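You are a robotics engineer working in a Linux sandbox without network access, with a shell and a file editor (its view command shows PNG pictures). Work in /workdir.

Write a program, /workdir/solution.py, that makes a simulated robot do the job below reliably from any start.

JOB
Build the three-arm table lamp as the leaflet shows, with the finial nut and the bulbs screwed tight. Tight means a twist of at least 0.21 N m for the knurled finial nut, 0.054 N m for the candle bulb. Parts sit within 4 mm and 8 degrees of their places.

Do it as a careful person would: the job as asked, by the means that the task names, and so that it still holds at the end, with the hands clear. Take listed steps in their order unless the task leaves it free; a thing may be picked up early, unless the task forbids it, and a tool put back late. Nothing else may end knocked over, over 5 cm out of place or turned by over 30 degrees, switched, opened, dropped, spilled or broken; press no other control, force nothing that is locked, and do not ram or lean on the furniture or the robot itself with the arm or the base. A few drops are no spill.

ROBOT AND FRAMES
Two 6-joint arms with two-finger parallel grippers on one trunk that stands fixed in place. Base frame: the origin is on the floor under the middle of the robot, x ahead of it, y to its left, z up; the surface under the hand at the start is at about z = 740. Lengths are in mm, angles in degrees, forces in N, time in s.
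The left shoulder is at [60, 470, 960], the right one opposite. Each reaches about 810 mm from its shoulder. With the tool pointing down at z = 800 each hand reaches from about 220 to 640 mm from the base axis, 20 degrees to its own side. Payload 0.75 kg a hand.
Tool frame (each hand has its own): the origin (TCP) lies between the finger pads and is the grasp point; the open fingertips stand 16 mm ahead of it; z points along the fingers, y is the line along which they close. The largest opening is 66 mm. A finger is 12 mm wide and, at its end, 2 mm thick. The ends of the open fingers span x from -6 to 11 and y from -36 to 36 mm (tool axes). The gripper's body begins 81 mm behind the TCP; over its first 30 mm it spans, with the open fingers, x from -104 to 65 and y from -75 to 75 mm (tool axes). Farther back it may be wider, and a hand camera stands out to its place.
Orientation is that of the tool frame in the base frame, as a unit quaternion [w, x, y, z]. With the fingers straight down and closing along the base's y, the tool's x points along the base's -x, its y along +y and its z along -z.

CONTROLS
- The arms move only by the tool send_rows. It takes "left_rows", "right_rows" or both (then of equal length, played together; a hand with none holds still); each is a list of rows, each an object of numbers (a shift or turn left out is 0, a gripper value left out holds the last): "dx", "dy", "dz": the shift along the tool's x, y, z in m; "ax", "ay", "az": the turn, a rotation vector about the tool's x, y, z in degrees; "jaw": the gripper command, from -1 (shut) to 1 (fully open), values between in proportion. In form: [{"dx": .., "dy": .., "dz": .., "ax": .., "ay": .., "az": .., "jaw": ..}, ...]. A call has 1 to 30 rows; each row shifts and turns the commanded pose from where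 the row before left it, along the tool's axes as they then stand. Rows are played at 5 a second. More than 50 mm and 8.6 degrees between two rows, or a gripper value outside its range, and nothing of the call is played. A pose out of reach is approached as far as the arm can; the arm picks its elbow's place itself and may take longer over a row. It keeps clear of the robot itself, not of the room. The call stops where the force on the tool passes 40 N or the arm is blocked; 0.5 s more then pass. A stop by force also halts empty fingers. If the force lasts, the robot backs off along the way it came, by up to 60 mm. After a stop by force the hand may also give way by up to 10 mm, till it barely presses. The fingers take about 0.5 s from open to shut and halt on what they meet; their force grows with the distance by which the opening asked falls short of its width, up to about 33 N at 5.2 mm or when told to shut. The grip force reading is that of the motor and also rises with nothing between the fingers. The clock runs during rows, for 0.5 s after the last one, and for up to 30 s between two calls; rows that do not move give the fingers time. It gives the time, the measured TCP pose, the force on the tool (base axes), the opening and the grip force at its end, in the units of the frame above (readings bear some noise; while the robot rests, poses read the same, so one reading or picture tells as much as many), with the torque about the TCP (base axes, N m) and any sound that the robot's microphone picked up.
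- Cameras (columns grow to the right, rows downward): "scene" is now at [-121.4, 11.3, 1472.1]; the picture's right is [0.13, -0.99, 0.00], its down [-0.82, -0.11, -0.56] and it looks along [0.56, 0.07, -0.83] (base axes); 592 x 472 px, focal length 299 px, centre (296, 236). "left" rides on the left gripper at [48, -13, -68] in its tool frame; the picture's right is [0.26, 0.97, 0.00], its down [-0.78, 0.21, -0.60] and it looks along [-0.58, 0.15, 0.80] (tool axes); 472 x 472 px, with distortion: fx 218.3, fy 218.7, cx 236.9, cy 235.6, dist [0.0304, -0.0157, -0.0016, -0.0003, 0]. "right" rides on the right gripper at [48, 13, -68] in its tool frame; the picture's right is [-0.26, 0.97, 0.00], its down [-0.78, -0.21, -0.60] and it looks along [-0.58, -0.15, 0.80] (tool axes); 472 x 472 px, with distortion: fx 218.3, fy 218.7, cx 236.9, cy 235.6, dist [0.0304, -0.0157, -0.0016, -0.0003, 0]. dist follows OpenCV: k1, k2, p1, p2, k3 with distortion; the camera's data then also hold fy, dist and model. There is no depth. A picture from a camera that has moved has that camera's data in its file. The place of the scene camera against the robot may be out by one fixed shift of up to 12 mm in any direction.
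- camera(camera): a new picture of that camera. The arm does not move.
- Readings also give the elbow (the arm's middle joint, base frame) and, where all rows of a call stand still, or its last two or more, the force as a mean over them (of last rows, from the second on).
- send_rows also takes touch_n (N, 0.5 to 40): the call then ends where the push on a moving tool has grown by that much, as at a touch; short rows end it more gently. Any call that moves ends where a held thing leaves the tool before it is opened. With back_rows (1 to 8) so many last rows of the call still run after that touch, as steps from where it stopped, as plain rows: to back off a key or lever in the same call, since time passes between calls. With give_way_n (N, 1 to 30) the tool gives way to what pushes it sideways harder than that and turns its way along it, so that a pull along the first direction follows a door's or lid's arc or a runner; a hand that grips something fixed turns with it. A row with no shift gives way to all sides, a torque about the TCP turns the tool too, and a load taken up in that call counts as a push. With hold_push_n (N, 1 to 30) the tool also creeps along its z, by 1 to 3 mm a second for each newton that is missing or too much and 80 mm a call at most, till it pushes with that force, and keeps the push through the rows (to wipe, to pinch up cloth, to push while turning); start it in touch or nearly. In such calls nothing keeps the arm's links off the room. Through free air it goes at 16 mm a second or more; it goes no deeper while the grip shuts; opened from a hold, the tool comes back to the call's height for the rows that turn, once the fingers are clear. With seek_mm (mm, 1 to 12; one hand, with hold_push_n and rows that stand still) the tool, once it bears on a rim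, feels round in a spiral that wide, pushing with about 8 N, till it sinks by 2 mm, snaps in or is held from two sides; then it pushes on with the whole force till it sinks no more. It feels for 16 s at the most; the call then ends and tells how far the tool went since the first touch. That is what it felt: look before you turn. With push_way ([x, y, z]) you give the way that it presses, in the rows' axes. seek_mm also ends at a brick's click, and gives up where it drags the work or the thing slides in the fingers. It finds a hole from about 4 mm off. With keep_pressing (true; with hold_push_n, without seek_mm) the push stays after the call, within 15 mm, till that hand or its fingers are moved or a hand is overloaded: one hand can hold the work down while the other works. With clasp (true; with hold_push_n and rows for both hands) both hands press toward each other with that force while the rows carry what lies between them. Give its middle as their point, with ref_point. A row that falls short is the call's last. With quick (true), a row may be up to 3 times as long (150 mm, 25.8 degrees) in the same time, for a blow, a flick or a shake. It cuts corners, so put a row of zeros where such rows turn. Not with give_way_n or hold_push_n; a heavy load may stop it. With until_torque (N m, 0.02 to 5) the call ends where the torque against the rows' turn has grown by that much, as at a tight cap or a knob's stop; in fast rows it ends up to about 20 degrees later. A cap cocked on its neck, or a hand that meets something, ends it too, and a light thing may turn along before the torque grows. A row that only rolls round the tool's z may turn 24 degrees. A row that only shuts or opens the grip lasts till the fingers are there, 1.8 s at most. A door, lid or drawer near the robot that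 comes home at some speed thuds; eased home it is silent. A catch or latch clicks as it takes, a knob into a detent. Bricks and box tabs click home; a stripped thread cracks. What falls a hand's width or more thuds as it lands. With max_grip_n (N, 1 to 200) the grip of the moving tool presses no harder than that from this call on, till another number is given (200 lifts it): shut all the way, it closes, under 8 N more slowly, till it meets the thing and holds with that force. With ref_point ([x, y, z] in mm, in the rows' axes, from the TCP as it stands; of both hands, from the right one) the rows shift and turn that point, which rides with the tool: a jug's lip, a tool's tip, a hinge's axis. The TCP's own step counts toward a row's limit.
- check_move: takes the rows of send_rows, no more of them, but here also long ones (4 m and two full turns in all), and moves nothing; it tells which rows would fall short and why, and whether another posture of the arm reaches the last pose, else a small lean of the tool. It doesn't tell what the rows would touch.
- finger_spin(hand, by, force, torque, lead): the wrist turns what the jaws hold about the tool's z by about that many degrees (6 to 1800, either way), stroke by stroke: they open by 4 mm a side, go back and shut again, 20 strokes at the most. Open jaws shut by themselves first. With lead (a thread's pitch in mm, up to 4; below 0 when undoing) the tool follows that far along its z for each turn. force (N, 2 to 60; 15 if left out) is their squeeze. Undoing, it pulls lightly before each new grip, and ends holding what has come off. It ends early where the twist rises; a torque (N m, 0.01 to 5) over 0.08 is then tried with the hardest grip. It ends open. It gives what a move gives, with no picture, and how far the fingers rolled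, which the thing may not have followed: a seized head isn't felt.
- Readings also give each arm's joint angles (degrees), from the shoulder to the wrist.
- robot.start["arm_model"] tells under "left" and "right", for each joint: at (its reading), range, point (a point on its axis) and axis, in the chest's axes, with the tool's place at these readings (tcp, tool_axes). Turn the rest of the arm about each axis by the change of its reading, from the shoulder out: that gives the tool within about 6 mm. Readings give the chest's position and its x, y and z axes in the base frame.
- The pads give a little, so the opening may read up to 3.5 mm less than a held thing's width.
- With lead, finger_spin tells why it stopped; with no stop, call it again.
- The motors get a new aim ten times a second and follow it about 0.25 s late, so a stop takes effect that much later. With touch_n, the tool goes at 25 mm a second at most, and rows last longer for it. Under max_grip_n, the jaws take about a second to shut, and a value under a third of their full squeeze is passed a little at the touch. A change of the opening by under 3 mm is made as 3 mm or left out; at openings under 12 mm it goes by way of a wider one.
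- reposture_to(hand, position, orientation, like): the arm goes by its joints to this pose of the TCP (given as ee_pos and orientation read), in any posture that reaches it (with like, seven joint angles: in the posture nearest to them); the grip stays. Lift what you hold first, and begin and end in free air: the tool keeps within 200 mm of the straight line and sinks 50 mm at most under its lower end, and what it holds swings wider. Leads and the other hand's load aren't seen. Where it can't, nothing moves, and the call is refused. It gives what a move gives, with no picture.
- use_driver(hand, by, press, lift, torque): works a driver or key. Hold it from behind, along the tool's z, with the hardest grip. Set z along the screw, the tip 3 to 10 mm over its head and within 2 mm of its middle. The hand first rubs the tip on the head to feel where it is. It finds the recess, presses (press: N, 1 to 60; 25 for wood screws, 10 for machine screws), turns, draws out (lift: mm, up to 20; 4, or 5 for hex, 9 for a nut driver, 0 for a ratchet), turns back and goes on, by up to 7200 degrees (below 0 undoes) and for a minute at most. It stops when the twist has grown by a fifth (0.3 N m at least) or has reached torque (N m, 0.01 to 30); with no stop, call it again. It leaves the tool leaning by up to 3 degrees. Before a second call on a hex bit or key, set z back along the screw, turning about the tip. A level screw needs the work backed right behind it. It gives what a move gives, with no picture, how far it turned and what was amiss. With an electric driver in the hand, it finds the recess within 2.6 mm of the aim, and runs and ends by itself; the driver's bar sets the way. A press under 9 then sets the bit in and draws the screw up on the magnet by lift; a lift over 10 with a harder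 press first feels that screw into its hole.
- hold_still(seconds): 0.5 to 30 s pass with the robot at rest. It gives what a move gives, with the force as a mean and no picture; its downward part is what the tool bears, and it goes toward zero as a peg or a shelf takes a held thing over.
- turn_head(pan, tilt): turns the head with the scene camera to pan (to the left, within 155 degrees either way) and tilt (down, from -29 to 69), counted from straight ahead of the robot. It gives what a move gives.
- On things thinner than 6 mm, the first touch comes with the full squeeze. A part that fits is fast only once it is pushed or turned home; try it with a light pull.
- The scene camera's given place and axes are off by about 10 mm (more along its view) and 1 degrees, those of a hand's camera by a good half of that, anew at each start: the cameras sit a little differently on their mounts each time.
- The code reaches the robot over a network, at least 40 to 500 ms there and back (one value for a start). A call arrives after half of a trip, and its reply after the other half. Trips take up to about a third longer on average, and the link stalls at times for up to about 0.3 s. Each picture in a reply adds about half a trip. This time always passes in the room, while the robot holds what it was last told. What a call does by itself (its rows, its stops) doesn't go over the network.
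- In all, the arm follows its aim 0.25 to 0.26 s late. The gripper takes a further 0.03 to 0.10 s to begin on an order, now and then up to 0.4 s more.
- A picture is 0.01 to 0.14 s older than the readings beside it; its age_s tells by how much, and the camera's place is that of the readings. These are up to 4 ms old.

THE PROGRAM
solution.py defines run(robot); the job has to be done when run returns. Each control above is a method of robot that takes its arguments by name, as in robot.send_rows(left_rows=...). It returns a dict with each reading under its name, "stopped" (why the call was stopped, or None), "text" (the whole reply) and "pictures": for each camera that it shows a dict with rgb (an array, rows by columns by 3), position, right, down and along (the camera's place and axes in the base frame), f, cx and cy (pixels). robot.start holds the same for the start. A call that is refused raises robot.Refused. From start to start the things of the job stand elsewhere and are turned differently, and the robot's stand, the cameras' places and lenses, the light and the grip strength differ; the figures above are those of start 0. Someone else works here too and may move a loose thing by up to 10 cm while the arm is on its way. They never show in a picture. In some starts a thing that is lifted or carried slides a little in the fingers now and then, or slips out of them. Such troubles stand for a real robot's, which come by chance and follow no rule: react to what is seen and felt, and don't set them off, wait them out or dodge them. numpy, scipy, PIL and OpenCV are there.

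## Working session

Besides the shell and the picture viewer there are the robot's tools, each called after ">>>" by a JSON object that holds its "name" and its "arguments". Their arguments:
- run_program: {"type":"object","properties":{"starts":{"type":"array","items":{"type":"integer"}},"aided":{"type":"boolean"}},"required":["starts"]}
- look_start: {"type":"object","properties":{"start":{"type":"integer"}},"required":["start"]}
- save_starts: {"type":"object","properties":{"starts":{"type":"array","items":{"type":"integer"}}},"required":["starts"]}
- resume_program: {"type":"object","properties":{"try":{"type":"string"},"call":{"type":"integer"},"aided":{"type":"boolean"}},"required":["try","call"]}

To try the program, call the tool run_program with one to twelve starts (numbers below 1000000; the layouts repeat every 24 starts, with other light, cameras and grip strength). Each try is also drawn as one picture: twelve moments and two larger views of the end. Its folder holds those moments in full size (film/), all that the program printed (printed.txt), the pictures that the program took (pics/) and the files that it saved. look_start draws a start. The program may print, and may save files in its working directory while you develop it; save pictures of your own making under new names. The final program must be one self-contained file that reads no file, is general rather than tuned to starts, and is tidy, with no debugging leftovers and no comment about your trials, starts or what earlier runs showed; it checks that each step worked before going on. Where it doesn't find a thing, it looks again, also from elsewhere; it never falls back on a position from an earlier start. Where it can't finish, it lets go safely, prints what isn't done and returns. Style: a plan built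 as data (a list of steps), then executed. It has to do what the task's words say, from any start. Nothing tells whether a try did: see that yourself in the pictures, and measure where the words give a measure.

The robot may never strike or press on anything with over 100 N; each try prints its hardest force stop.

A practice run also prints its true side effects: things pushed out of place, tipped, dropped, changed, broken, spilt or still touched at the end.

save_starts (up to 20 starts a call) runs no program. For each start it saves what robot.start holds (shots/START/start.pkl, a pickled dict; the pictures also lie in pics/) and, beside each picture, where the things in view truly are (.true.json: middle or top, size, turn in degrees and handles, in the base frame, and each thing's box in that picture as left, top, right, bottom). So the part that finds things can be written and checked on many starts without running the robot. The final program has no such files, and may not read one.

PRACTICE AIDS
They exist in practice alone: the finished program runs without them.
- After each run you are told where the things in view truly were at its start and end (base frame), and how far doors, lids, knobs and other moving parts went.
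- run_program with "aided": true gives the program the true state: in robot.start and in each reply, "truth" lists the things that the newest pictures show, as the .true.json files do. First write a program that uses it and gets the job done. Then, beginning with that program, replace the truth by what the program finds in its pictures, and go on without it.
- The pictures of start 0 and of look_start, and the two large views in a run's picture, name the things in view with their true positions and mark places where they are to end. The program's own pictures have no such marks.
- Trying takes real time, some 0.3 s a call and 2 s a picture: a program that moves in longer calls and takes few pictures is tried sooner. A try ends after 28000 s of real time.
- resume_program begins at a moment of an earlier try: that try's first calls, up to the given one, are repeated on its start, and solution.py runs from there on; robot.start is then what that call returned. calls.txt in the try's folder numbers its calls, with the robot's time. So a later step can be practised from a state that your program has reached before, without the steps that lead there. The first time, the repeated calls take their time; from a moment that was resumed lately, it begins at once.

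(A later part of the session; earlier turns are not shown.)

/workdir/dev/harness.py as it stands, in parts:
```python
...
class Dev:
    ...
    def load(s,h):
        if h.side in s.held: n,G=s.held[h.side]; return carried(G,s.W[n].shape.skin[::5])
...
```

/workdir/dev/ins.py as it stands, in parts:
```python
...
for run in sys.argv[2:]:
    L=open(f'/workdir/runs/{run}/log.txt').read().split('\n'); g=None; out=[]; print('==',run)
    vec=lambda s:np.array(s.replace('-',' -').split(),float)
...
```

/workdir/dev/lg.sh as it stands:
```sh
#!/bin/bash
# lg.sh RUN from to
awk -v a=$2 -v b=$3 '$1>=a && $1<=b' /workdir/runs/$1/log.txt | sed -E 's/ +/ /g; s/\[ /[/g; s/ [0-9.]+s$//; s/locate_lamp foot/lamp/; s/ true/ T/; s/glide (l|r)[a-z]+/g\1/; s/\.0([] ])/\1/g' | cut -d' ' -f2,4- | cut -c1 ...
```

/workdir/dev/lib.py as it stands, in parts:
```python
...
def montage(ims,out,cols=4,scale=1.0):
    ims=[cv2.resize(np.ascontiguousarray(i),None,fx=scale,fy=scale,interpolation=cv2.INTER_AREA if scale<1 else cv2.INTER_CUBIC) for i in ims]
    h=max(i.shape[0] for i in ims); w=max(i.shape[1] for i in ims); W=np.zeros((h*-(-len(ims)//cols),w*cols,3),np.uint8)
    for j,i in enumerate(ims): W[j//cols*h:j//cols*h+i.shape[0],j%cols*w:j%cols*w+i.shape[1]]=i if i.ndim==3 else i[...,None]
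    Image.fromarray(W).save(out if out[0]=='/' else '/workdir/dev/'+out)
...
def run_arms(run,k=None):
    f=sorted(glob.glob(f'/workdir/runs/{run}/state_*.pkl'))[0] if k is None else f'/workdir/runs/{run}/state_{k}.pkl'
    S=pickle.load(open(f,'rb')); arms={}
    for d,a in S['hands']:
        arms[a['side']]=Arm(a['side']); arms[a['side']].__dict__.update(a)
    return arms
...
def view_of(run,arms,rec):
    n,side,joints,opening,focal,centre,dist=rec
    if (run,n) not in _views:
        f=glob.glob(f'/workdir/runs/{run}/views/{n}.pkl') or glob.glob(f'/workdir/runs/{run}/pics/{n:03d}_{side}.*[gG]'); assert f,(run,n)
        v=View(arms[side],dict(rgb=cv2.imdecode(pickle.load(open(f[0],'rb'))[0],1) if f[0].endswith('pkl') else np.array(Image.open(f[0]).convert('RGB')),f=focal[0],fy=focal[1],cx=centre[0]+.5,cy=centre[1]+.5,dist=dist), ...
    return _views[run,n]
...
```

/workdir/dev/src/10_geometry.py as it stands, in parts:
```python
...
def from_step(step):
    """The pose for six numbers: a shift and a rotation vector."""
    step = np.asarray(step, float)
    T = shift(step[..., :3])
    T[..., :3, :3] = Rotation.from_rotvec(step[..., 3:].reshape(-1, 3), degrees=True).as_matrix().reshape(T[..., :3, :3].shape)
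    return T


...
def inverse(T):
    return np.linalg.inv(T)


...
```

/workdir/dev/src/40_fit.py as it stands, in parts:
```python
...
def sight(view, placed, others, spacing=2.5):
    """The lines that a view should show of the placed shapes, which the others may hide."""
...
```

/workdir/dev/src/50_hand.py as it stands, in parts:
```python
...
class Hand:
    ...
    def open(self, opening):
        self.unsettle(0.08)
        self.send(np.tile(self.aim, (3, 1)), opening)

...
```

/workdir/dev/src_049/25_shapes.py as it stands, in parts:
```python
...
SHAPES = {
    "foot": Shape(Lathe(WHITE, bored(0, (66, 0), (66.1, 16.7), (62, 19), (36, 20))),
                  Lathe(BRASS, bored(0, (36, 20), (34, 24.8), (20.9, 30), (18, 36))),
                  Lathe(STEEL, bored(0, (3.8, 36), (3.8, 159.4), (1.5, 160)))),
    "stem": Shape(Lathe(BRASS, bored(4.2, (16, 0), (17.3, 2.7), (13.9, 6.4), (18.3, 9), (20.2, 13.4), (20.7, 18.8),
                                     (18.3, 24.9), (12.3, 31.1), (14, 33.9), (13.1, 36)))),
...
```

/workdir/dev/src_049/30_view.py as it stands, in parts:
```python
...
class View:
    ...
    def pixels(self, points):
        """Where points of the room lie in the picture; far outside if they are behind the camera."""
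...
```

>>> {"name": "run_program", "arguments": {"starts": [24,25,26,27,28,31], "aided": true}}

```text
start 24: the program ran to its end; ended at 2617 s after 1065 calls; force stops 0; side effects: none; picture: runs/050_start24/film.png
truly, at the start (base frame, mm): lamp foot middle [513.0, -50.0, 829.0], turned -90.0 degrees; brass stem middle [365.0, -169.0, 767.0], turned 66.0 degrees; china bead middle [400.0, 21.0, 764.0], turned -114.0 degrees; lamp hub middle [423.0, 100.0, 762.0], turned -90.0 degrees; hub cover middle [373.0, -42.0, 756.0], turned -90.0 degrees; lamp arm middle [383.0, -262.0, 800.0], turned -90.0 degrees; drip pan middle [329.0, 180.0, 755.0], turned 77.0 degrees; candle sleeve middle [541.0, 77.0, 763.0], turned 12.0 degrees; tulip shade middle [408.0, 246.0, 783.0], turned 79.0 degrees; lamp arm middle [478.0, -262.0, 800.0], turned -90.0 degrees; drip pan middle [488.0, 188.0, 755.0], turned -90.0 degrees; candle sleeve middle [488.0, 91.0, 763.0], turned 56.0 degrees; tulip shade middle [380.0, 382.0, 774.0], turned -44.0 degrees; lamp arm middle [573.0, -262.0, 800.0], turned -90.0 degrees; drip pan middle [583.0, 188.0, 755.0], turned -90.0 degrees; candle sleeve middle [543.0, -159.0, 763.0], turned -45.0 degrees
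truly, at the end (base frame, mm): lamp foot middle [363.0, -120.0, 829.0], turned -104.0 degrees; brass stem middle [363.0, -120.0, 803.0], turned 168.0 degrees; china bead middle [364.0, -120.0, 836.0], turned -148.0 degrees; lamp hub middle [363.0, -119.0, 864.0], turned -148.0 degrees; hub cover middle [363.0, -120.0, 892.0], turned 86.0 degrees; lamp arm middle [362.0, -55.0, 883.0], turned 91.0 degrees; drip pan middle [451.0, -167.0, 895.0], turned 38.0 degrees; tulip shade middle [279.0, -171.0, 927.0], turned 21.0 degrees; lamp arm middle [420.0, -149.0, 883.0], turned -28.0 degrees; drip pan middle [363.0, -20.0, 895.0], turned -162.0 degrees; tulip shade middle [450.0, -166.0, 927.0], turned -19.0 degrees; lamp arm middle [308.0, -153.0, 883.0], turned -149.0 degrees; drip pan middle [278.0, -171.0, 895.0], turned -172.0 degrees; tulip shade middle [363.0, -20.0, 927.0], turned 164.0 degrees; knurled finial nut middle [363.0, -120.0, 915.0], turned -75.0 degrees; candle bulb middle [362.0, -19.0, 943.0], turned 151.0 degrees
At mount pan 2 - the fingers didn't close on the pan
At mount pan 3 - the pan isn't where it was
The lamp is built.

start 25: the program ran to its end; ended at 2452 s after 1132 calls; force stops 0; side effects: none; picture: runs/050_start25/film.png
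truly, at the start (base frame, mm): lamp foot middle [460.0, -109.0, 829.0], turned -89.0 degrees; brass stem middle [457.0, -228.0, 767.0], turned 123.0 degrees; china bead middle [319.0, -27.0, 764.0], turned -89.0 degrees; lamp hub middle [349.0, 51.0, 762.0], turned -20.0 degrees; hub cover middle [312.0, -97.0, 756.0], turned 12.0 degrees; lamp arm middle [334.0, -324.0, 800.0], turned -89.0 degrees; drip pan middle [311.0, 137.0, 755.0], turned -171.0 degrees; candle sleeve middle [458.0, 40.0, 763.0], turned -89.0 degrees; tulip shade middle [334.0, 212.0, 783.0], turned -89.0 degrees; lamp arm middle [429.0, -322.0, 800.0], turned -89.0 degrees; drip pan middle [431.0, 128.0, 755.0], turned -89.0 degrees; candle sleeve middle [554.0, -28.0, 763.0], turned -89.0 degrees; tulip shade middle [334.0, 322.0, 774.0], turned 47.0 degrees; lamp arm middle [524.0, -320.0, 800.0], turned -89.0 degrees; drip pan middle [526.0, 130.0, 755.0], turned -89.0 degrees; candle sleeve middle [337.0, -193.0, 763.0], turned -79.0 degrees
truly, at the end (base frame, mm): lamp foot middle [344.0, -55.0, 829.0], turned -93.0 degrees; brass stem middle [344.0, -55.0, 803.0], turned -84.0 degrees; china bead middle [345.0, -55.0, 836.0], turned -102.0 degrees; lamp hub middle [344.0, -55.0, 864.0], turned -43.0 degrees; hub cover middle [345.0, -55.0, 892.0], turned -124.0 degrees; lamp arm middle [363.0, 6.0, 883.0], turned 72.0 degrees; drip pan middle [375.0, 40.0, 895.0], turned -135.0 degrees; tulip shade middle [248.0, -79.0, 927.0], turned 22.0 degrees; lamp arm middle [282.0, -71.0, 883.0], turned -167.0 degrees; drip pan middle [418.0, -125.0, 895.0], turned -63.0 degrees; tulip shade middle [418.0, -125.0, 927.0], turned 73.0 degrees; lamp arm middle [391.0, -99.0, 883.0],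 turned -43.0 degrees; drip pan middle [248.0, -79.0, 895.0], turned -105.0 degrees; tulip shade middle [376.0, 39.0, 927.0], turned 104.0 degrees; knurled finial nut middle [344.0, -55.0, 915.0], turned 7.0 degrees; candle bulb middle [247.0, -79.0, 943.0], turned -77.0 degrees
At draw_foot - the lamp isn't where it was
At mount pan 1 - the left hand was stopped: stopped in row 14 (left hand): the held thing left the tool; the commanded pose is now the measured one
At mount shade 1 - the left hand can't reach there
At mount shade 2 - the left hand was stopped: stopped in row 7 (left hand): the held thing left the tool; the commanded pose is now the measured one
The lamp is built.

start 26: the program ran to its end; ended at 2267 s after 1074 calls; force stops 0; side effects: none; picture: runs/050_start26/film.png
truly, at the start (base frame, mm): lamp foot middle [470.0, -99.0, 829.0], turned -90.0 degrees; brass stem middle [482.0, -212.0, 767.0], turned -106.0 degrees; china bead middle [330.0, -14.0, 764.0], turned -90.0 degrees; lamp hub middle [444.0, 47.0, 762.0], turned 124.0 degrees; hub cover middle [330.0, -91.0, 756.0], turned -90.0 degrees; lamp arm middle [339.0, -311.0, 800.0], turned -90.0 degrees; drip pan middle [351.0, 139.0, 755.0], turned -90.0 degrees; candle sleeve middle [566.0, 73.0, 763.0], turned 70.0 degrees; tulip shade middle [387.0, 230.0, 783.0], turned 9.0 degrees; lamp arm middle [434.0, -311.0, 800.0], turned -90.0 degrees; drip pan middle [446.0, 139.0, 755.0], turned -90.0 degrees; candle sleeve middle [363.0, 77.0, 763.0], turned 13.0 degrees; tulip shade middle [464.0, 364.0, 774.0], turned 20.0 degrees; lamp arm middle [529.0, -311.0, 800.0], turned -90.0 degrees; drip pan middle [541.0, 139.0, 755.0], turned -90.0 degrees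; candle sleeve middle [320.0, -166.0, 763.0], turned 0.0 degrees
truly, at the end (base frame, mm): lamp foot middle [353.0, -131.0, 829.0], turned -85.0 degrees; brass stem middle [353.0, -131.0, 803.0], turned 30.0 degrees; china bead middle [353.0, -130.0, 836.0], turned -88.0 degrees; lamp hub middle [354.0, -130.0, 864.0], turned -133.0 degrees; hub cover middle [354.0, -131.0, 892.0], turned -139.0 degrees; lamp arm middle [417.0, -141.0, 883.0], turned -9.0 degrees; drip pan middle [285.0, -202.0, 895.0], turned -174.0 degrees; tulip shade middle [452.0, -145.0, 927.0], turned -145.0 degrees; lamp arm middle [309.0, -177.0, 883.0], turned -134.0 degrees; drip pan middle [452.0, -146.0, 895.0], turned 32.0 degrees; tulip shade middle [285.0, -203.0, 927.0], turned 95.0 degrees; lamp arm middle [332.0, -70.0, 883.0], turned 110.0 degrees; drip pan middle [321.0, -37.0, 895.0], turned 140.0 degrees; tulip shade middle [320.0, -37.0, 927.0], turned -57.0 degrees; knurled finial nut middle [353.0, -131.0, 915.0], turned -26.0 degrees; candle bulb middle [452.0, -147.0, 943.0], turned -49.0 degrees
At mount pan 1 - the lamp isn't where it was
At mount shade 1 - the lamp isn't where it was
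The lamp is built.

start 27: the program ran to its end; ended at 1552 s after 655 calls; force stops 0; side effects: none; picture: runs/050_start27/film.png
truly, at the start (base frame, mm): lamp foot middle [534.0, -45.0, 829.0], turned -91.0 degrees; brass stem middle [403.0, -163.0, 767.0], turned -8.0 degrees; china bead middle [396.0, 43.0, 764.0], turned -91.0 degrees; lamp hub middle [447.0, 107.0, 762.0], turned -91.0 degrees; hub cover middle [395.0, -34.0, 756.0], turned -91.0 degrees; lamp arm middle [400.0, -254.0, 800.0], turned -91.0 degrees; drip pan middle [358.0, 185.0, 755.0], turned -66.0 degrees; candle sleeve middle [537.0, 105.0, 763.0], turned -91.0 degrees; tulip shade middle [367.0, 292.0, 783.0], turned 155.0 degrees; lamp arm middle [495.0, -256.0, 800.0], turned -91.0 degrees; drip pan middle [514.0, 194.0, 755.0], turned -91.0 degrees; candle sleeve middle [631.0, 33.0, 763.0], turned -91.0 degrees; tulip shade middle [487.0, 392.0, 767.0], turned -3.0 degrees; lamp arm middle [590.0, -258.0, 800.0], turned -91.0 degrees; drip pan middle [594.0, 190.0, 755.0], turned -99.0 degrees; candle sleeve middle [537.0, -151.0, 763.0], turned -148.0 degrees
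truly, at the end (base frame, mm): lamp foot middle [395.0, -118.0, 829.0], turned -132.0 degrees; brass stem middle [395.0, -118.0, 803.0], turned 41.0 degrees; china bead middle [396.0, -118.0, 836.0], turned -121.0 degrees; lamp hub middle [396.0, -118.0, 864.0], turned -154.0 degrees; hub cover middle [396.0, -118.0, 892.0], turned -99.0 degrees; lamp arm middle [401.0, -54.0, 884.0], turned 85.0 degrees; drip pan middle [358.0, 185.0, 755.0], turned -66.0 degrees; candle sleeve middle [538.0, 106.0, 763.0], turned -91.0 degrees; tulip shade middle [367.0, 292.0, 783.0], turned 155.0 degrees; lamp arm middle [449.0, -154.0, 883.0], turned -34.0 degrees; drip pan middle [514.0, 194.0, 755.0], turned -91.0 degrees; candle sleeve middle [631.0, 34.0, 763.0], turned -91.0 degrees; tulip shade middle [487.0, 392.0, 767.0], turned -3.0 degrees; lamp arm middle [338.0, -146.0, 883.0], turned -154.0 degrees; drip pan middle [594.0, 191.0, 755.0], turned -99.0 degrees; candle sleeve middle [453.0, -241.0, 763.0], turned -159.0 degrees
At tighten nut - the right hand was stopped: stopped in row 7 (right hand): the held thing left the tool; the commanded pose is now the measured one
At tighten nut - the right hand was stopped: stopped in row 5 (right hand): the held thing left the tool; the commanded pose is now the measured one
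At tighten nut - the nut doesn't get tight
At tighten nut - the right hand was stopped: stopped in row 5 (right hand): the held thing left the tool; the commanded pose is now the measured one
At tighten nut - the right hand was stopped: stopped in row 7 (right hand): the held thing left the tool; the commanded pose is now the measured one
At mount pan 1 - the right hand can't reach there

start 28: the program ran to its end; ended at 2656 s after 1239 calls; force stops 0; side effects: lamp shade2 is still touched; picture: runs/050_start28/film.png
truly, at the start (base frame, mm): lamp foot middle [463.0, -100.0, 829.0], turned -90.0 degrees; brass stem middle [452.0, -204.0, 767.0], turned 79.0 degrees; china bead middle [471.0, 1.0, 764.0], turned 7.0 degrees; lamp hub middle [326.0, 23.0, 762.0], turned 68.0 degrees; hub cover middle [323.0, -92.0, 756.0], turned -90.0 degrees; lamp arm middle [333.0, -312.0, 800.0], turned -90.0 degrees; drip pan middle [343.0, 138.0, 755.0], turned -90.0 degrees; candle sleeve middle [457.0, 72.0, 763.0], turned -89.0 degrees; tulip shade middle [343.0, 224.0, 783.0], turned -90.0 degrees; lamp arm middle [428.0, -312.0, 800.0], turned -90.0 degrees; drip pan middle [438.0, 138.0, 755.0], turned -90.0 degrees; candle sleeve middle [568.0, -64.0, 763.0], turned -95.0 degrees; tulip shade middle [428.0, 346.0, 774.0], turned -139.0 degrees; lamp arm middle [523.0, -312.0, 800.0], turned -90.0 degrees; drip pan middle [533.0, 138.0, 755.0], turned -90.0 degrees; candle sleeve middle [558.0, -185.0, 763.0], turned -90.0 degrees
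truly, at the end (base frame, mm): lamp foot middle [347.0, -129.0, 829.0], turned -76.0 degrees; brass stem middle [347.0, -128.0, 803.0], turned 55.0 degrees; china bead middle [347.0, -129.0, 836.0], turned -72.0 degrees; lamp hub middle [347.0, -128.0, 864.0], turned -126.0 degrees; hub cover middle [347.0, -128.0, 892.0], turned 79.0 degrees; lamp arm middle [321.0, -69.0, 883.0], turned 113.0 degrees; drip pan middle [292.0, -212.0, 895.0], turned -155.0 degrees; candle sleeve middle [292.0, -211.0, 907.0], turned -133.0 degrees; tulip shade middle [344.0, 225.0, 783.0], turned -90.0 degrees; lamp arm middle [411.0, -134.0, 883.0], turned -5.0 degrees; drip pan middle [446.0, -137.0, 895.0], turned -49.0 degrees; candle sleeve middle [307.0, -37.0, 907.0], turned 180.0 degrees; tulip shade middle [428.0, 346.0, 774.0], turned -139.0 degrees; lamp arm middle [311.0, -182.0, 883.0], turned -123.0 degrees; drip pan middle [306.0, -37.0, 895.0], turned -122.0 degrees; candle sleeve middle [446.0, -137.0, 907.0], turned 145.0 degrees
At mount bulb 2 - the lamp isn't where it was
At mount bulb 2 - the foot isn't to be found
At mount bulb 2 - the foot isn't to be found
At mount bulb 2 - the foot isn't to be found
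At mount bulb 2 - the bulb has left the fingers
At mount shade 1 - the lamp isn't where it was

start 31: the program ran to its end; ended at 2537 s after 1163 calls; force stops 0; side effects: none; picture: runs/050_start31/film.png
truly, at the start (base frame, mm): lamp foot middle [463.0, 0.0, 829.0], turned -90.0 degrees; brass stem middle [275.0, -95.0, 767.0], turned 164.0 degrees; china bead middle [323.0, 85.0, 764.0], turned -90.0 degrees; lamp hub middle [319.0, 158.0, 762.0], turned -144.0 degrees; hub cover middle [352.0, 7.0, 756.0], turned -179.0 degrees; lamp arm middle [333.0, -212.0, 800.0], turned -90.0 degrees; drip pan middle [343.0, 238.0, 755.0], turned -90.0 degrees; candle sleeve middle [434.0, 141.0, 763.0], turned 61.0 degrees; tulip shade middle [501.0, 429.0, 767.0], turned -176.0 degrees; lamp arm middle [428.0, -212.0, 800.0], turned -90.0 degrees; drip pan middle [438.0, 238.0, 755.0], turned -90.0 degrees; candle sleeve middle [565.0, -1.0, 763.0], turned 93.0 degrees; tulip shade middle [398.0, 448.0, 774.0], turned 114.0 degrees; lamp arm middle [523.0, -212.0, 800.0], turned -90.0 degrees; drip pan middle [535.0, 227.0, 755.0], turned -79.0 degrees; candle sleeve middle [445.0, -115.0, 763.0], turned 5.0 degrees
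truly, at the end (base frame, mm): lamp foot middle [356.0, -30.0, 829.0], turned -96.0 degrees; brass stem middle [357.0, -29.0, 803.0], turned -81.0 degrees; china bead middle [356.0, -29.0, 836.0], turned -93.0 degrees; lamp hub middle [356.0, -30.0, 864.0], turned 79.0 degrees; hub cover middle [357.0, -30.0, 892.0], turned -152.0 degrees; lamp arm middle [406.0, -70.0, 883.0], turned -38.0 degrees; drip pan middle [435.0, -91.0, 895.0], turned -98.0 degrees; tulip shade middle [261.0, -62.0, 927.0], turned 104.0 degrees; lamp arm middle [295.0, -50.0, 883.0], turned -162.0 degrees; drip pan middle [261.0, -62.0, 895.0], turned -57.0 degrees; candle sleeve middle [380.0, 68.0, 907.0], turned 124.0 degrees; tulip shade middle [435.0, -90.0, 927.0], turned -172.0 degrees; lamp arm middle [371.0, 33.0, 883.0], turned 76.0 degrees; drip pan middle [380.0, 68.0, 895.0], turned -34.0 degrees; tulip shade middle [381.0, 69.0, 927.0], turned -95.0 degrees; knurled finial nut middle [356.0, -30.0, 915.0], turned 174.0 degrees
At draw_foot - the lamp isn't where it was
At mount shade 1 - the lamp isn't where it was
The lamp is built.
```

View /workdir/runs/050_start24/film.png

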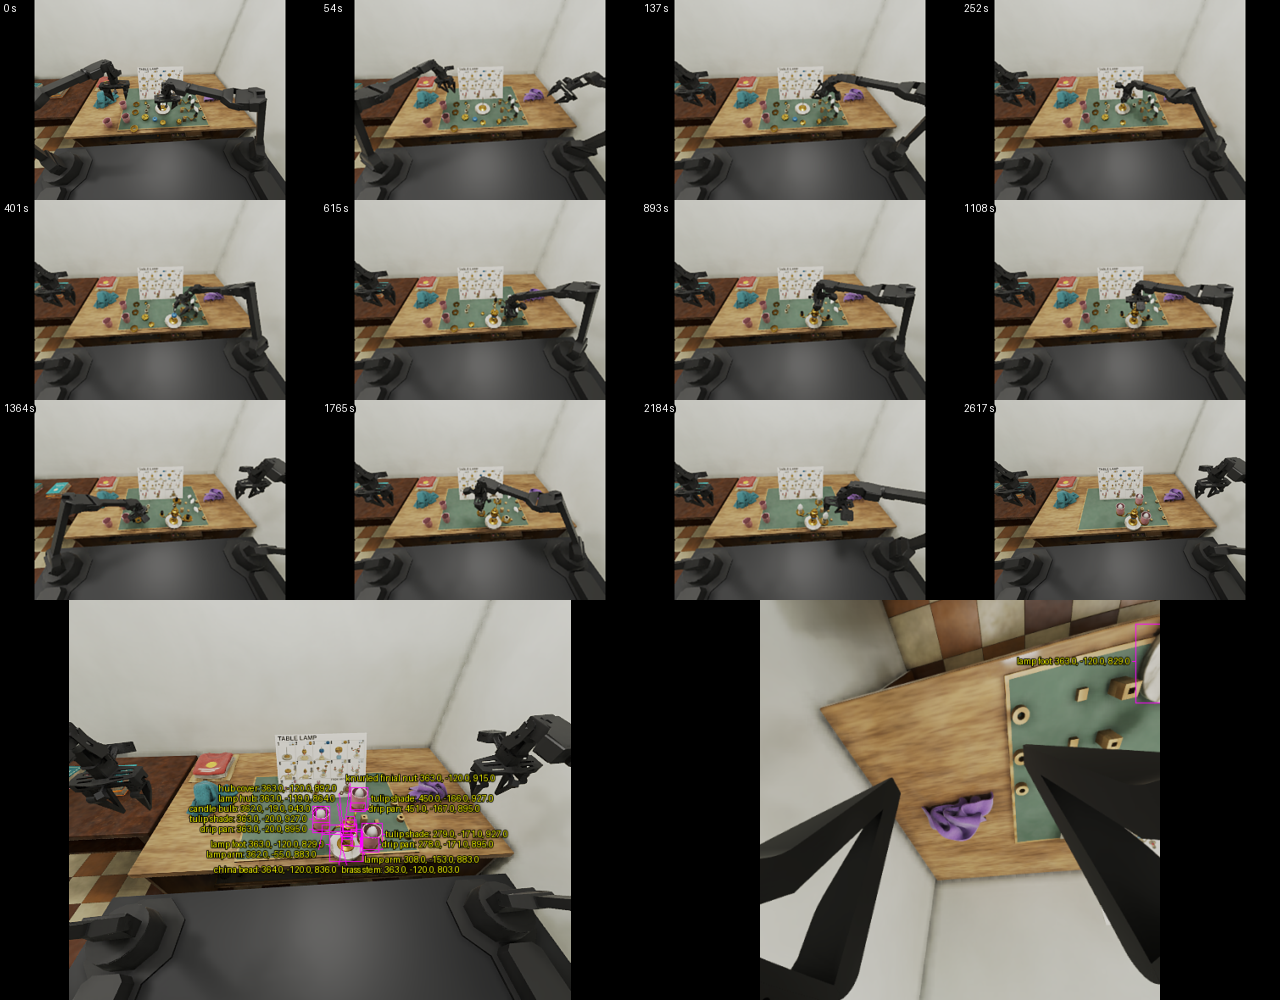

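```bash
cd /workdir/dev; cp -r src src_050; cat > tw.sh <<'E'
#!/bin/bash
# twists of each tightening
for r in "$@"; do echo "== $r"; sed -E 's/ +/ /g; s/^ //' /workdir/runs/$r/log.txt | awk '
$3=="STEP"{t=($5=="tighten"); if(t) printf "\n%s %s:",$4,$6}
t&&$3=="stroke"{printf " [%s lean %s arc %s]",$5,$7,$9}
t&&$3=="shut"{printf " |"}
t&&$3=="twirl"&&$5<0{v=$11*100; if (v>=9||0) printf " %d:%d",-$5,v; else printf "."}
t&&$3=="TROUBLE"{printf " TROUBLE\n   "}
END{print ""}'; done
E
bash tw.sh 050_start{24,25,26,27,28,31}
```

```text
== 050_start24

12 nut: [right lean 0 arc 280] |..... |..... |..... |..... |..... |..... | 62:10.... 29:16 | 34:36
20 bulb: [right lean 0 arc 280] |.... |.... |.... |.... | 36:32
22 bulb: [right lean 0 arc 280] |.... |.... |.... |.... 54:28
24 bulb: [right lean 0 arc 280] |.... |.... |..... |.... 51:22
== 050_start25

12 nut: [right lean 0 arc 280] |..... |..... |..... |..... |..... |..... |.... 56:18 | 32:27 14:36
20 bulb: [left lean 0 arc 280] |.... |.... |.... |... 53:10 24:33
22 bulb: [right lean 0 arc 280] |.... |.... |.... |... 70:32
24 bulb: [right lean 0 arc 280] |.... |.... |..... |.... 52:34
== 050_start26

12 nut: [right lean 0 arc 280] |..... |..... |. 62:11... |..... |..... |..... |. 62:9.. 51:10 | 51:28 14:41
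20 bulb: [right lean 0 arc 280] |.... |.... |.... |... 60:36
22 bulb: [right lean 0 arc 280] |.... |.... |.... |.... 54:36
24 bulb: [right lean 0 arc 280] |.... |.... |.... |.... 52:37
== 050_start27

12 nut: [right lean 0 arc 280] |..... |..... |..... |..... |..... |..... |.... 54:15 12:12 | 39:14 39:15 39:17 TROUBLE
    [right lean 0 arc 280] | 62:22 23:18.. |.. TROUBLE
    [right lean 0 arc 280] | 62:26 16:15 16:12 16:27 | 14:24. 14:17 | 14:25 14:15 14:25 | 14:24 14:15 14:24 TROUBLE
    [right lean 0 arc 280] | 62:23 22:20 22:17 22:20 | 22:16 22:11 TROUBLE
    [right lean 0 arc 280] | 62:9 TROUBLE
    [right lean 0 arc 280] | 62:17 35:16 35:20 30:11 30:15 30:33 14:11 14:25 14:9 | 14:20 14:13 14:23 | 14:19 14:9 14:26 | 14:15 14:12 14:24
== 050_start28

12 nut: [right lean 0 arc 280] |..... |..... |..... |. 62:9. 62:9. |..... |..... |.. 57:10. 49:18 | 32:33
20 bulb: [right lean 0 arc 280] |.... |.... |.... |... 70:20
22 bulb: [right lean 0 arc 280] |.... |.... |.... |... 67:34
24 bulb: [right lean 0 arc 280] |.... |.... |.... |. 70:9.. 31:15 | 14:13 14:28
== 050_start31

12 nut: [right lean 0 arc 280] |..... |..... |..... |..... |..... |..... |.... 47:13 | 44:18 32:11 32:34
20 bulb: [left lean 0 arc 280] |.... |.... |.... |..... | 64:23
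22 bulb: [right lean 0 arc 280] |.... |.... |.... |..... 42:24
24 bulb: [right lean 0 arc 280] |.... |.... |.... |... 68:27
```

```bash
cd /workdir/dev; grep -h NOTE /workdir/runs/050_*/log.txt | cut -c1-150 | head; for s in 24 25 26 27 28 31; do grep -A400 "STEP 12" /workdir/runs/050_start$s/log.txt | grep shut | head -1 | cut -c12-100; done; n=$(grep "STEP 12" /workdir/runs/050_start27/log.txt | awk '{print $1}'); bash lg.sh 050_start27 $((n+62)) $((n+125)) | grep -v "foot" | cut -c1-120
```

```text
    shut right F [ 5.9  5.9 -0.2] w 26.8 31.9
    shut right F [ 5.0  8.2 -0.9] w 26.4 32.7
    shut right F [-2.1 -2.7  3.5] w 26.7 33.2
    shut right F [5.1 6.4 0.6] w 26.9 21.1
    shut right F [ 4.8  5.1 -0.2] w 26.4 32.5
    shut right F [-4.2 -7.4  0.7] w 26.7 29.6
471 gr [397.8 -116.9 922.1] miss [0.3 -0.7 1] 0.6 F [5.4 5.5 -0.6] w 41.7
472 gr [396.8 -116.7 921.9] miss [-0.7 -0.4 0.8] 0 F [-4 -5 -0.4] w 41.7
473 gr [398.3 -115.8 922.4] miss [0.8 0.4 1.3] 0.6 F [-0.4 1.1 1.3] w 41.7
474 shut right F [-2.4 -1.6 3.6] w 26.9 20.5
475 twirl right -62 q6 -73 z 922.3 twist 0.05 F [-5.7 -5.5 0.1] w 26.9
476 twirl right -60 q6 -14 z 922 twist 0.05 F [-4.5 -3.4 0.3] w 26.9
477 twirl right -60 q6 45 z 921.9 twist 0.04 F [5.1 5.9 -3.9] w 26.9
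478 twirl right -60 q6 104 z 921.6 twist 0.00 F [4.2 3.8 -4] w 26.9
479 twirl right -39 q6 142 z 921.7 twist 0.08 F [6.8 6.6 -2.2] w 26.9
482 twirl right 280 q6 -138 z 921.8 twist -0.02 F [1.3 1 -2.6] w 41.8
483 lamp [-0 -0.2 1.4 -0.2 -0 -0.1] sup 0.46 T [397 -118 829] tilt 0 err [3.5 1.3 1.4]
483 follow_thread nut [0.3 0.2 0 -0 0 -0] sup 0.32
484 gr [398.7 -115.9 922.4] miss [1.3 0.5 2.3] 0.5 F [2.7 4.1 -0.7] w 41.8
485 gr [398.4 -116 919.3] miss [0.9 0.4 -0.7] 0.3 F [-1.6 -2.1 -0.3] w 41.8
486 gr [397.4 -116.6 919.1] miss [-0.1 -0.2 -0.9] 0.3 F [5.5 5.9 -1.7] w 41.8
487 shut right F [5 4.6 -0.6] w 26.9 20.0
488 twirl right -54 q6 -80 z 919 twist 0.03 F [-5.9 -6.3 0.1] w 26.7
489 twirl right -54 q6 -27 z 918.8 twist 0.05 F [-7.5 -6.2 1.8] w 26.7
490 twirl right -54 q6 26 z 918.5 twist 0.02 F [-1.6 -0.9 -1.6] w 26.7
491 twirl right -54 q6 79 z 918.6 twist 0.08 F [-1.3 0.4 -1.9] w 26.7
492 twirl right -54 q6 133 z 918.2 twist 0.15 F [3.7 3.5 0] w 26.9
493 twirl right -12 q6 145 z 918.2 twist 0.12 F [2.4 1.4 6] w 26.9
496 twirl right 280 q6 -135 z 918.2 twist -0.01 F [3.8 2.7 -1.3] w 41.8
497 lamp [-0.2 0.5 1.3 -0.2 0 -0.9] sup 0.46 T [397 -118 829] tilt 0 err [3.2 1.7 1.3]
497 follow_thread nut [0.3 0.2 0 -0 0 -0] sup 0.30
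498 gr [396.9 -114.4 919.3] miss [-0.3 1.6 0.3] 0.4 F [7.1 6.9 0] w 41.8
499 gr [396.4 -114.9 919.3] miss [-0.8 1.1 0.4] 0.4 F [6.1 6.8 0.3] w 41.8
500 gr [396.8 -115.8 919.4] miss [-0.5 0.2 0.4] 0.4 F [5.9 7 -1.2] w 41.8
501 shut right F [4.1 5.8 -0.5] w 26.9 20.2
502 twirl right -39 q6 -96 z 919.6 twist 0.14 F [-5.9 -6.4 0.3] w 26.9
503 twirl right -39 q6 -58 z 919.2 twist 0.15 F [-5.9 -6.2 0.7] w 26.9
504 twirl right -39 q6 -21 z 919.2 twist 0.17 F [7.4 6 -0.3] w 26.5
505 STOPPED stopped in row 7 (right hand): the held thing left the tool; the commanded pose is now the measured one
505 TROUBLE the right hand was stopped: stopped in row 7 (right hand): the held thing left the tool; the commanded pose 
507 gr [398.2 -123.4 976.7] miss [-0.9 0.3 1.7] 0.8 F [5.4 5.2 -0.1] w 41.7
507 stroke nut right lean 0 arc 280 span [677.8 491.3]
508 swing right 1 [384.1 -130.5 971.4] [47 13 91 -2 61 -134] miss [-0.5 -1.2 0.6]
509 lamp [1.9 -7.5 2.3 -0 -0.1 -7.4] sup 0.50 T [399 -125 829] tilt 0 err [3.2 1.5 2.3]
509 follow_thread nut [0.3 0.1 -0.3 -0 0 0] sup 0.43
510 gr [399.4 -123.3 922.6] miss [0.2 0.2 -1.2] 0.4 F [-6.2 -5.3 -0.9] w 65.6
511 lamp [0.4 1.2 0.7 -0.4 0.1 0.1] sup 0.43 T [399 -125 829] tilt 0 err [3.4 2.1 0.7]
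511 follow_thread nut [0 -0.1 0.1 0 0 0] sup 0.21
512 gr [400.3 -120.8 918.8] miss [0.8 1.4 0.5] 0.3 F [-4.3 -1.8 -0.3] w 65.6
513 gr [398.5 -122.2 917.7] miss [-1 0 -0.6] 0.3 F [5.7 6.4 -0.3] w 65.6
514 shut right F [1.3 0.8 1.2] w 26.5 19.7
515 twirl right -62 q6 -74 z 917.1 twist 0.22 F [-7.2 -7 0.3] w 27.2
516 twirl right -23 q6 -51 z 915.7 twist 0.18 F [-3.2 -4.9 3.7] w 26.9
517 twirl right -23 q6 -28 z 915.4 twist 0.08 F [-1.7 -0.6 3.1] w 26.5
518 twirl right -23 q6 -5 z 915.6 twist 0.04 F [4.9 4.8 4] w 23.3
520 twirl right 133 q6 -136 z 916.9 twist -0.03 F [7 6.7 -1.2] w 42.3
521 lamp [0 -1.5 1.1 -0.2 -0 -1] sup 0.44 T [399 -125 829] tilt 0 err [3.6 1 1.1]
521 follow_thread nut [0.3 0 -0 0 0 -0] sup 0.36
522 gr [401 -122.5 921] miss [1.5 1.3 2.4] 0.6 F [1.3 1.7 -2.6] w 42.3
523 gr [400 -123 917.3] miss [0.5 0.8 -1.4] 0.3 F [-0.5 -0.9 0.5] w 42.3
524 gr [400 -122.3 918.9] miss [0.5 1.5 0.3] 0.4 F [2.4 2.5 -1.5] w 42.3
525 shut right F [0.9 -1.9 -3.2] w 26.9 19.9
526 twirl right -23 q6 -112 z 919 twist 0.08 F [-6.4 -9.2 4.2] w 26.5
527 twirl right -23 q6 -89 z 917.3 twist 0.07 F [-3.8 -9 4.3] w 17.9
528 STOPPED stopped in row 5 (right hand): the held thing left the tool; the commanded pose is now the measured one
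528 TROUBLE the right hand was stopped: stopped in row 5 (right hand): the held thing left the tool; the commanded pose 
530 gr [401.3 -147.2 971.6] miss [1.8 1.9 0.3] 0.7 F [4.4 5 0.9] w 42.2
530 stroke nut right lean 0 arc 280 span [685.7 487.3]
531 swing right 1 [386.2 -137.2 969.3] [46 13 92 -1 61 -135] miss [-0.4 -0.3 -1.3]
532 lamp [-0.4 0.6 1.4 -0.1 -0.1 0.3] sup 0.47 T [399 -125 829] tilt 0 err [3.3 1.8 1.4]
532 follow_thread nut [0.2 0.1 -0.2 -0 0 0] sup 0.45
533 gr [399.6 -122.8 922.7] miss [0.4 0.4 -0.3] 0.2 F [-5 -5.5 -1.4] w 66.0
534 lamp [0.6 0.2 0.7 -0.3 0 -0.1] sup 0.42 T [399 -125 829] tilt 0 err [3.7 1.8 0.7]
534 follow_thread nut [0.4 0.1 0.5 -0 0 -0] sup 0.29
```

```bash
cd /workdir/dev; cat > tr.sh <<'E'
#!/bin/bash
# tr.sh RUN [lines before] [which]
grep -n TROUBLE /workdir/runs/$1/log.txt | cut -d: -f1 | awk -v w=${3:-0} 'w==0||NR==w' | while read l; do echo "-- $1"; sed -n "$((l-${2:-5})),$((l+${4:-0}))p" /workdir/runs/$1/log.txt | sed -E 's/ +/ /g; s/^ //; s/\[ /[/g; s/ [0-9.]+s$//; s/locate_lamp foot/lamp/; s/ true/ T/; s/glide (l|r)[a-z]+/g\1/; s/\.0([] ])/\1/g' | cut -d' ' -f1,3- | cut -c1-140; done
E
bash tr.sh 050_start24 6; bash tr.sh 050_start25 3 1;  bash tr.sh 050_start25 3 3; bash tr.sh 050_start26 3; bash tr.sh 050_start28 3 1; bash tr.sh 050_start31 3; bash tr.sh 050_start27 4 6; grep -A12 "STEP 20" /workdir/runs/050_start2[46]/log.txt | grep shut | cut -c30-130
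```

```text
-- 050_start24
515 gl [473.2 171.8 790] miss [-0.8 -2.5 1.2] 0.5 F [1.5 -0.9 2.4] w 65.9
516 locate pan [-0 -0 -0.4 0.1 0 -0] sup 0.30 T [583 188 755] tilt 0 relerr [-101.7 3.8 -2.5]
517 gl [483.1 185.9 771.2] miss [-0.1 1 -3.5] 0.5 F [-3.8 4.7 2.4] w 65.9
518 locate pan [-0 -0.1 -0.2 0 0 0] sup 0.22 T [583 188 755] tilt 0 relerr [-101.8 3.7 -2.3]
519 gl [488.7 189.9 768.2] miss [0.9 -0.4 0.4] 0.3 F [-0.6 -0.1 1.6] w 65.9
520 shut left F [-1.5 1 1.6] w 0 24.7
521 TROUBLE the fingers didn't close on the pan
-- 050_start24
553 locate_lamp arm [0.3 -0.3 -0.2 -0 0.8 1.7] sup 0.50 T [329 -173 883] tilt 0 relerr [1.5 -0 2.9]
553 confirm pan [0.3 0 -0 0.7 0.1 0] sup 0.53 T [303 -199 895] tilt 0 relerr [3.6 -0.4 1.2]
553 STEP 15 mount pan 3 cpu 66
553 plan pan loose [492 195.2 754.5] -> [357.1 -24.5 886.6] left lean 6 camera up cost 2 [66 66]
555 swing left 3 [479.1 195.4 835.4] [37 33 86 -6 54 -156] miss [0.2 -2.3 3.1]
556 locate pan [-0.7 1.3 0 -0 0 -0] sup 0.02 T [407 156 755] tilt 0 relerr [74.9 35.3 0.5]
556 TROUBLE the pan isn't where it was
-- 050_start25
181 gr [360.9 -64.8 811.8] miss [-0 -0.3 -0.1] 0.3 F [5.5 4.2 -6.8] w 39.7
183 gr [376.1 -95 848.4] miss [-0.7 0.8 0.6] 0.4 F [5.8 4 -4.1] w 55.7
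184 lamp [0.5 0.4 0.6 -0 -0 -0] sup 0.04 T [359 -62 829] tilt 0 err [-21.2 12.2 0.6]
184 TROUBLE the lamp isn't where it was
-- 050_start25
992 kept shade 0.97 171
992 lamp [0.4 1.3 -0.3 -0.2 -0 0.4] sup 0.47 T [344 -55 829] tilt 0 err [2.1 1.5 -0.6]
992 locate_lamp arm [0.2 -0 0.2 -0 0.2 0.7] sup 0.36 T [391 -99 883] tilt 0 relerr [-2.3 0.1 1.2]
992 TROUBLE the left hand can't reach there
-- 050_start26
500 swing left 3 [426 -163 979.7] [57 53 36 18 37 -27] miss [3.6 2.6 0.4]
501 kept pan 0.92 270
501 lamp [-8.7 9.1 1.7 0 -0.1 0.1] sup 0.18 T [354 -130 829] tilt 0 err [-11.1 11.3 1.6]
501 TROUBLE the lamp isn't where it was
-- 050_start26
951 swing left 3 [426.3 -159.7 1079.3] [54 48 33 38 39 -42] miss [1.6 -2.2 -8.5]
952 kept shade 0.99 36
952 lamp [0 0 0 0 0 0] sup 0.00 T [353 -131 829] tilt 0 err [-1.2 4.1 -0]
952 TROUBLE the lamp isn't where it was
-- 050_start28
757 kept bulb 0.69 74
757 examine bulb [-0.3 -0.2 0.9 0 0.5 -0.1] sup 0.75
757 lamp [-0.5 0.3 -0.2 -0.1 -0 0] sup 0.19 T [347 -128 829] tilt 0 err [7.2 3.9 0]
757 TROUBLE the lamp isn't where it was
-- 050_start31
172 gr [355 -36.4 810.8] miss [0.1 0.1 -0.1] 0.3 F [3.8 2.9 -4.4] w 40.3
174 gr [360.9 -69.4 847] miss [0.8 2.2 0.8] 0.5 F [4.3 5.4 -4.2] w 56.1
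175 lamp [11.2 -6 -0.8 -0.2 0 0] sup 0.14 T [360 -37 829] tilt 0 err [-11.4 -0.8 -0.8]
175 TROUBLE the lamp isn't where it was
-- 050_start31
1038 swing left 1 [408.8 -107.9 1088.4] [49 42 39 43 57 -52] miss [4.2 0.6 -3.1]
1039 kept shade 0.81 124
1039 lamp [0 0 0 0 0 0] sup 0.00 T [356 -30 829] tilt 0 err [-3.4 3.4 -0]
1039 TROUBLE the lamp isn't where it was
-- 050_start27
652 gr [347.6 162 786.8] miss [0.9 -0.1 -2.3] 0.2 F [-3.7 -9.9 2.4] w 66.0
653 locate pan [-0 0.2 0 -0 -0.2 -0] sup 0.38 T [358 185 755] tilt 0 relerr [-1.2 0.1 -0.7]
654 gr [353.7 174.2 772.8] miss [0.5 -0.6 -2.3] 0.5 F [-3.6 -10.4 2.8] w 66.0
655 locate pan [0.2 0.2 -0.2 0 -0.1 0] sup 0.39 T [358 185 755] tilt 0 relerr [-1 0.3 -0.9]
655 TROUBLE the right hand can't reach there
```

```bash
cd /workdir/dev; export OPENBLAS_NUM_THREADS=1; cat > v2.py <<'E'
# v2.py RUN:n ...  : full views with the believed lines of the last fit made in them
import sys
from lib import *
ims=[]
for a in sys.argv[1:]:
    run,n=a.split(':'); n=int(n); run=glob.glob(f'/workdir/runs/{run.replace("_","_start")}')[0].split('/')[-1]
    steps=[int(l.split()[3]) for l in open(f'/workdir/runs/{run}/log.txt') if ' STEP ' in l and int(l.split()[0])<n]
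    arms=run_arms(run); d=pickle.load(open(f'/workdir/runs/{run}/views/{n}.pkl','rb')); v=view_of(run,arms,d[1])
    im=np.clip((v.rgb/255)**.8*255,0,255).astype(np.uint8); t=''
    for r in pickle.load(open(f'/workdir/runs/{run}/fits_{steps[-1]}.pkl','rb')):
        if r['views'][-1][0]==n:
            m=r['axes']@from_step(r['step'])@inverse(r['axes']); L=sight(v,[(SHAPES[k],m@p) for k,p in r['parts']],[(SHAPES[k],p) for k,p in r['others']])
            for p in v.pixels(L.points).round().astype(int): im[p[1],p[0]]=(255,0,0)
            t+=f" {r['parts'][0][0]} {r['support']:.2f}"
    cv2.putText(im,a+t,(4,16),0,.5,(255,255,0),1); ims.append(im)
montage(ims,'a.png',cols=min(len(ims),3))
E
python3 v2.py 050_24:514 050_24:516 050_26:501 050_26:952 050_28:757 050_31:1039; bash lg.sh 050_start24 510 515 | cut -c1-130; bash lg.sh 050_start24 521 530 | cut -c1-130;  bash lg.sh 050_start25 170 181| cut -c1-130
```

```text
510 gr [459.9 -177 945.4] miss [-0.9 0.7 1.1] 0.3 F [5.9 3.5 -3.6] w 66.0
511 lamp [1.7 1.7 1.8 0 0.2 0.8] sup 0.44 T [375 -127 829] tilt 0 err [10.5 3.5 2.2]
511 locate_lamp arm [0.1 -0.1 0.1 0 -0.4 -0.2] sup 0.48 T [437 -143 883] tilt 0 relerr [0.5 2 2.4]
511 confirm pan [-0 0.3 -0.6 2 0.5 -0] sup 0.66 T [472 -152 895] tilt 0 relerr [0.3 2.9 -0.5]
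511 STEP 14 mount pan 2 cpu 62
511 plan pan loose [491.8 195.9 754.7] -> [317.9 -195.6 895.4] left lean 46 camera down cost 9 [66 66]
512 swing right 1 [319.8 -475.6 1084.7] [-1 -22 108 1 94 -1] miss [-0.5 -3.8 -1.3]
513 swing left 1 [456.6 155.3 811.7] [57 50 72 -48 76 120] miss [-1 -1 -2.3]
514 locate pan [0.3 -0.6 -0.5 0.1 0 0] sup 0.58 T [488 188 755] tilt 0 relerr [-6.7 3.8 -2.6]
515 gl [473.2 171.8 790] miss [-0.8 -2.5 1.2] 0.5 F [1.5 -0.9 2.4] w 65.9
521 TROUBLE the fingers didn't close on the pan
522 gl [458.8 155.2 811.9] miss [2.2 -0 0.1] 0.5 F [0.1 -0.3 -3.3] w 65.5
522 plan pan loose [586.8 197.9 755] -> [317.9 -195.6 895.4] left lean 47 camera down cost 9 [66 66]
523 swing left 1 [535.5 181.3 815.6] [47 42 87 -64 45 104] miss [-1.1 -1.2 1.4]
524 locate pan [0.4 0.3 -0.3 0.1 -0 -0] sup 0.62 T [583 188 755] tilt 0 relerr [-6.6 6.8 -2.4]
525 gl [561.1 190.4 790] miss [0.4 0.3 1.1] 0.1 F [-4.5 5 1.9] w 65.5
526 locate pan [-0.2 -0.1 -0.6 0 -0 0] sup 0.60 T [583 188 755] tilt 0 relerr [-6.8 6.6 -2.7]
527 gl [573.2 193.8 774.5] miss [-0.8 -0.3 0] 0.2 F [-5.2 3.5 3.5] w 65.5
528 locate pan [0.1 -0.2 -0.2 0 0 0] sup 0.57 T [583 188 755] tilt 0 relerr [-6.7 6.4 -2.3]
529 gl [580.5 195.9 766.6] miss [-0.4 -0.1 -1.2] 0.2 F [-5.3 4.3 2.8] w 65.5
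530 shut left F [-4.4 4.1 2.4] w 56.5 32.1
171 swing left 1 [305.5 474.7 1082.4] [0 -23 108 1 94 -1] miss [-2.6 -0.9 0.9]
172 swing right 1 [482.8 -147.1 850.5] [23 48 66 43 80 -110] miss [-4.1 3.6 -5.2]
173 lamp [-0.2 0 -0.1 0.1 0.3 0] sup 0.53 T [460 -109 829] tilt 0 err [2.2 -0.5 -0.1]
173 locate_lamp stem [-0.2 -0.2 0.1 0 -0.2 0] sup 0.33 T [461 -109 803] tilt 0 relerr [-0.5 0.1 0.1]
174 gr [474.2 -129.4 830.7] miss [-0.3 -0 -0.3] 0.4 F [-1.8 -0.9 1.1] w 56.4
175 lamp [0.2 0.2 0.1 0.1 0.4 0] sup 0.52 T [460 -109 829] tilt 0 err [2.4 -0.4 0.1]
175 locate_lamp stem [-0 -0 0.1 0 -0.1 0] sup 0.29 T [461 -109 803] tilt 0 relerr [-0.5 0.1 0.1]
176 gr [467.8 -117.3 817] miss [0.3 -0.2 -0] 0.3 F [0.3 -0.4 2.5] w 56.4
177 lamp [-0.4 -0.4 -0.2 0.2 0.4 0] sup 0.51 T [460 -109 829] tilt 0 err [2 -0.8 -0.2]
177 locate_lamp stem [-0.1 -0.1 0 0 0 0] sup 0.28 T [461 -109 803] tilt 0 relerr [-0.4 0.2 0.2]
178 gr [464.3 -111.3 811.4] miss [0.7 0 1.7] 0.4 F [1.2 -0.2 2.4] w 56.4
179 shut right F [-4 -2.5 4.6] w 39.7 32.7
181 gr [360.9 -64.8 811.8] miss [-0 -0.3 -0.1] 0.3 F [5.5 4.2 -6.8] w 39.7
```

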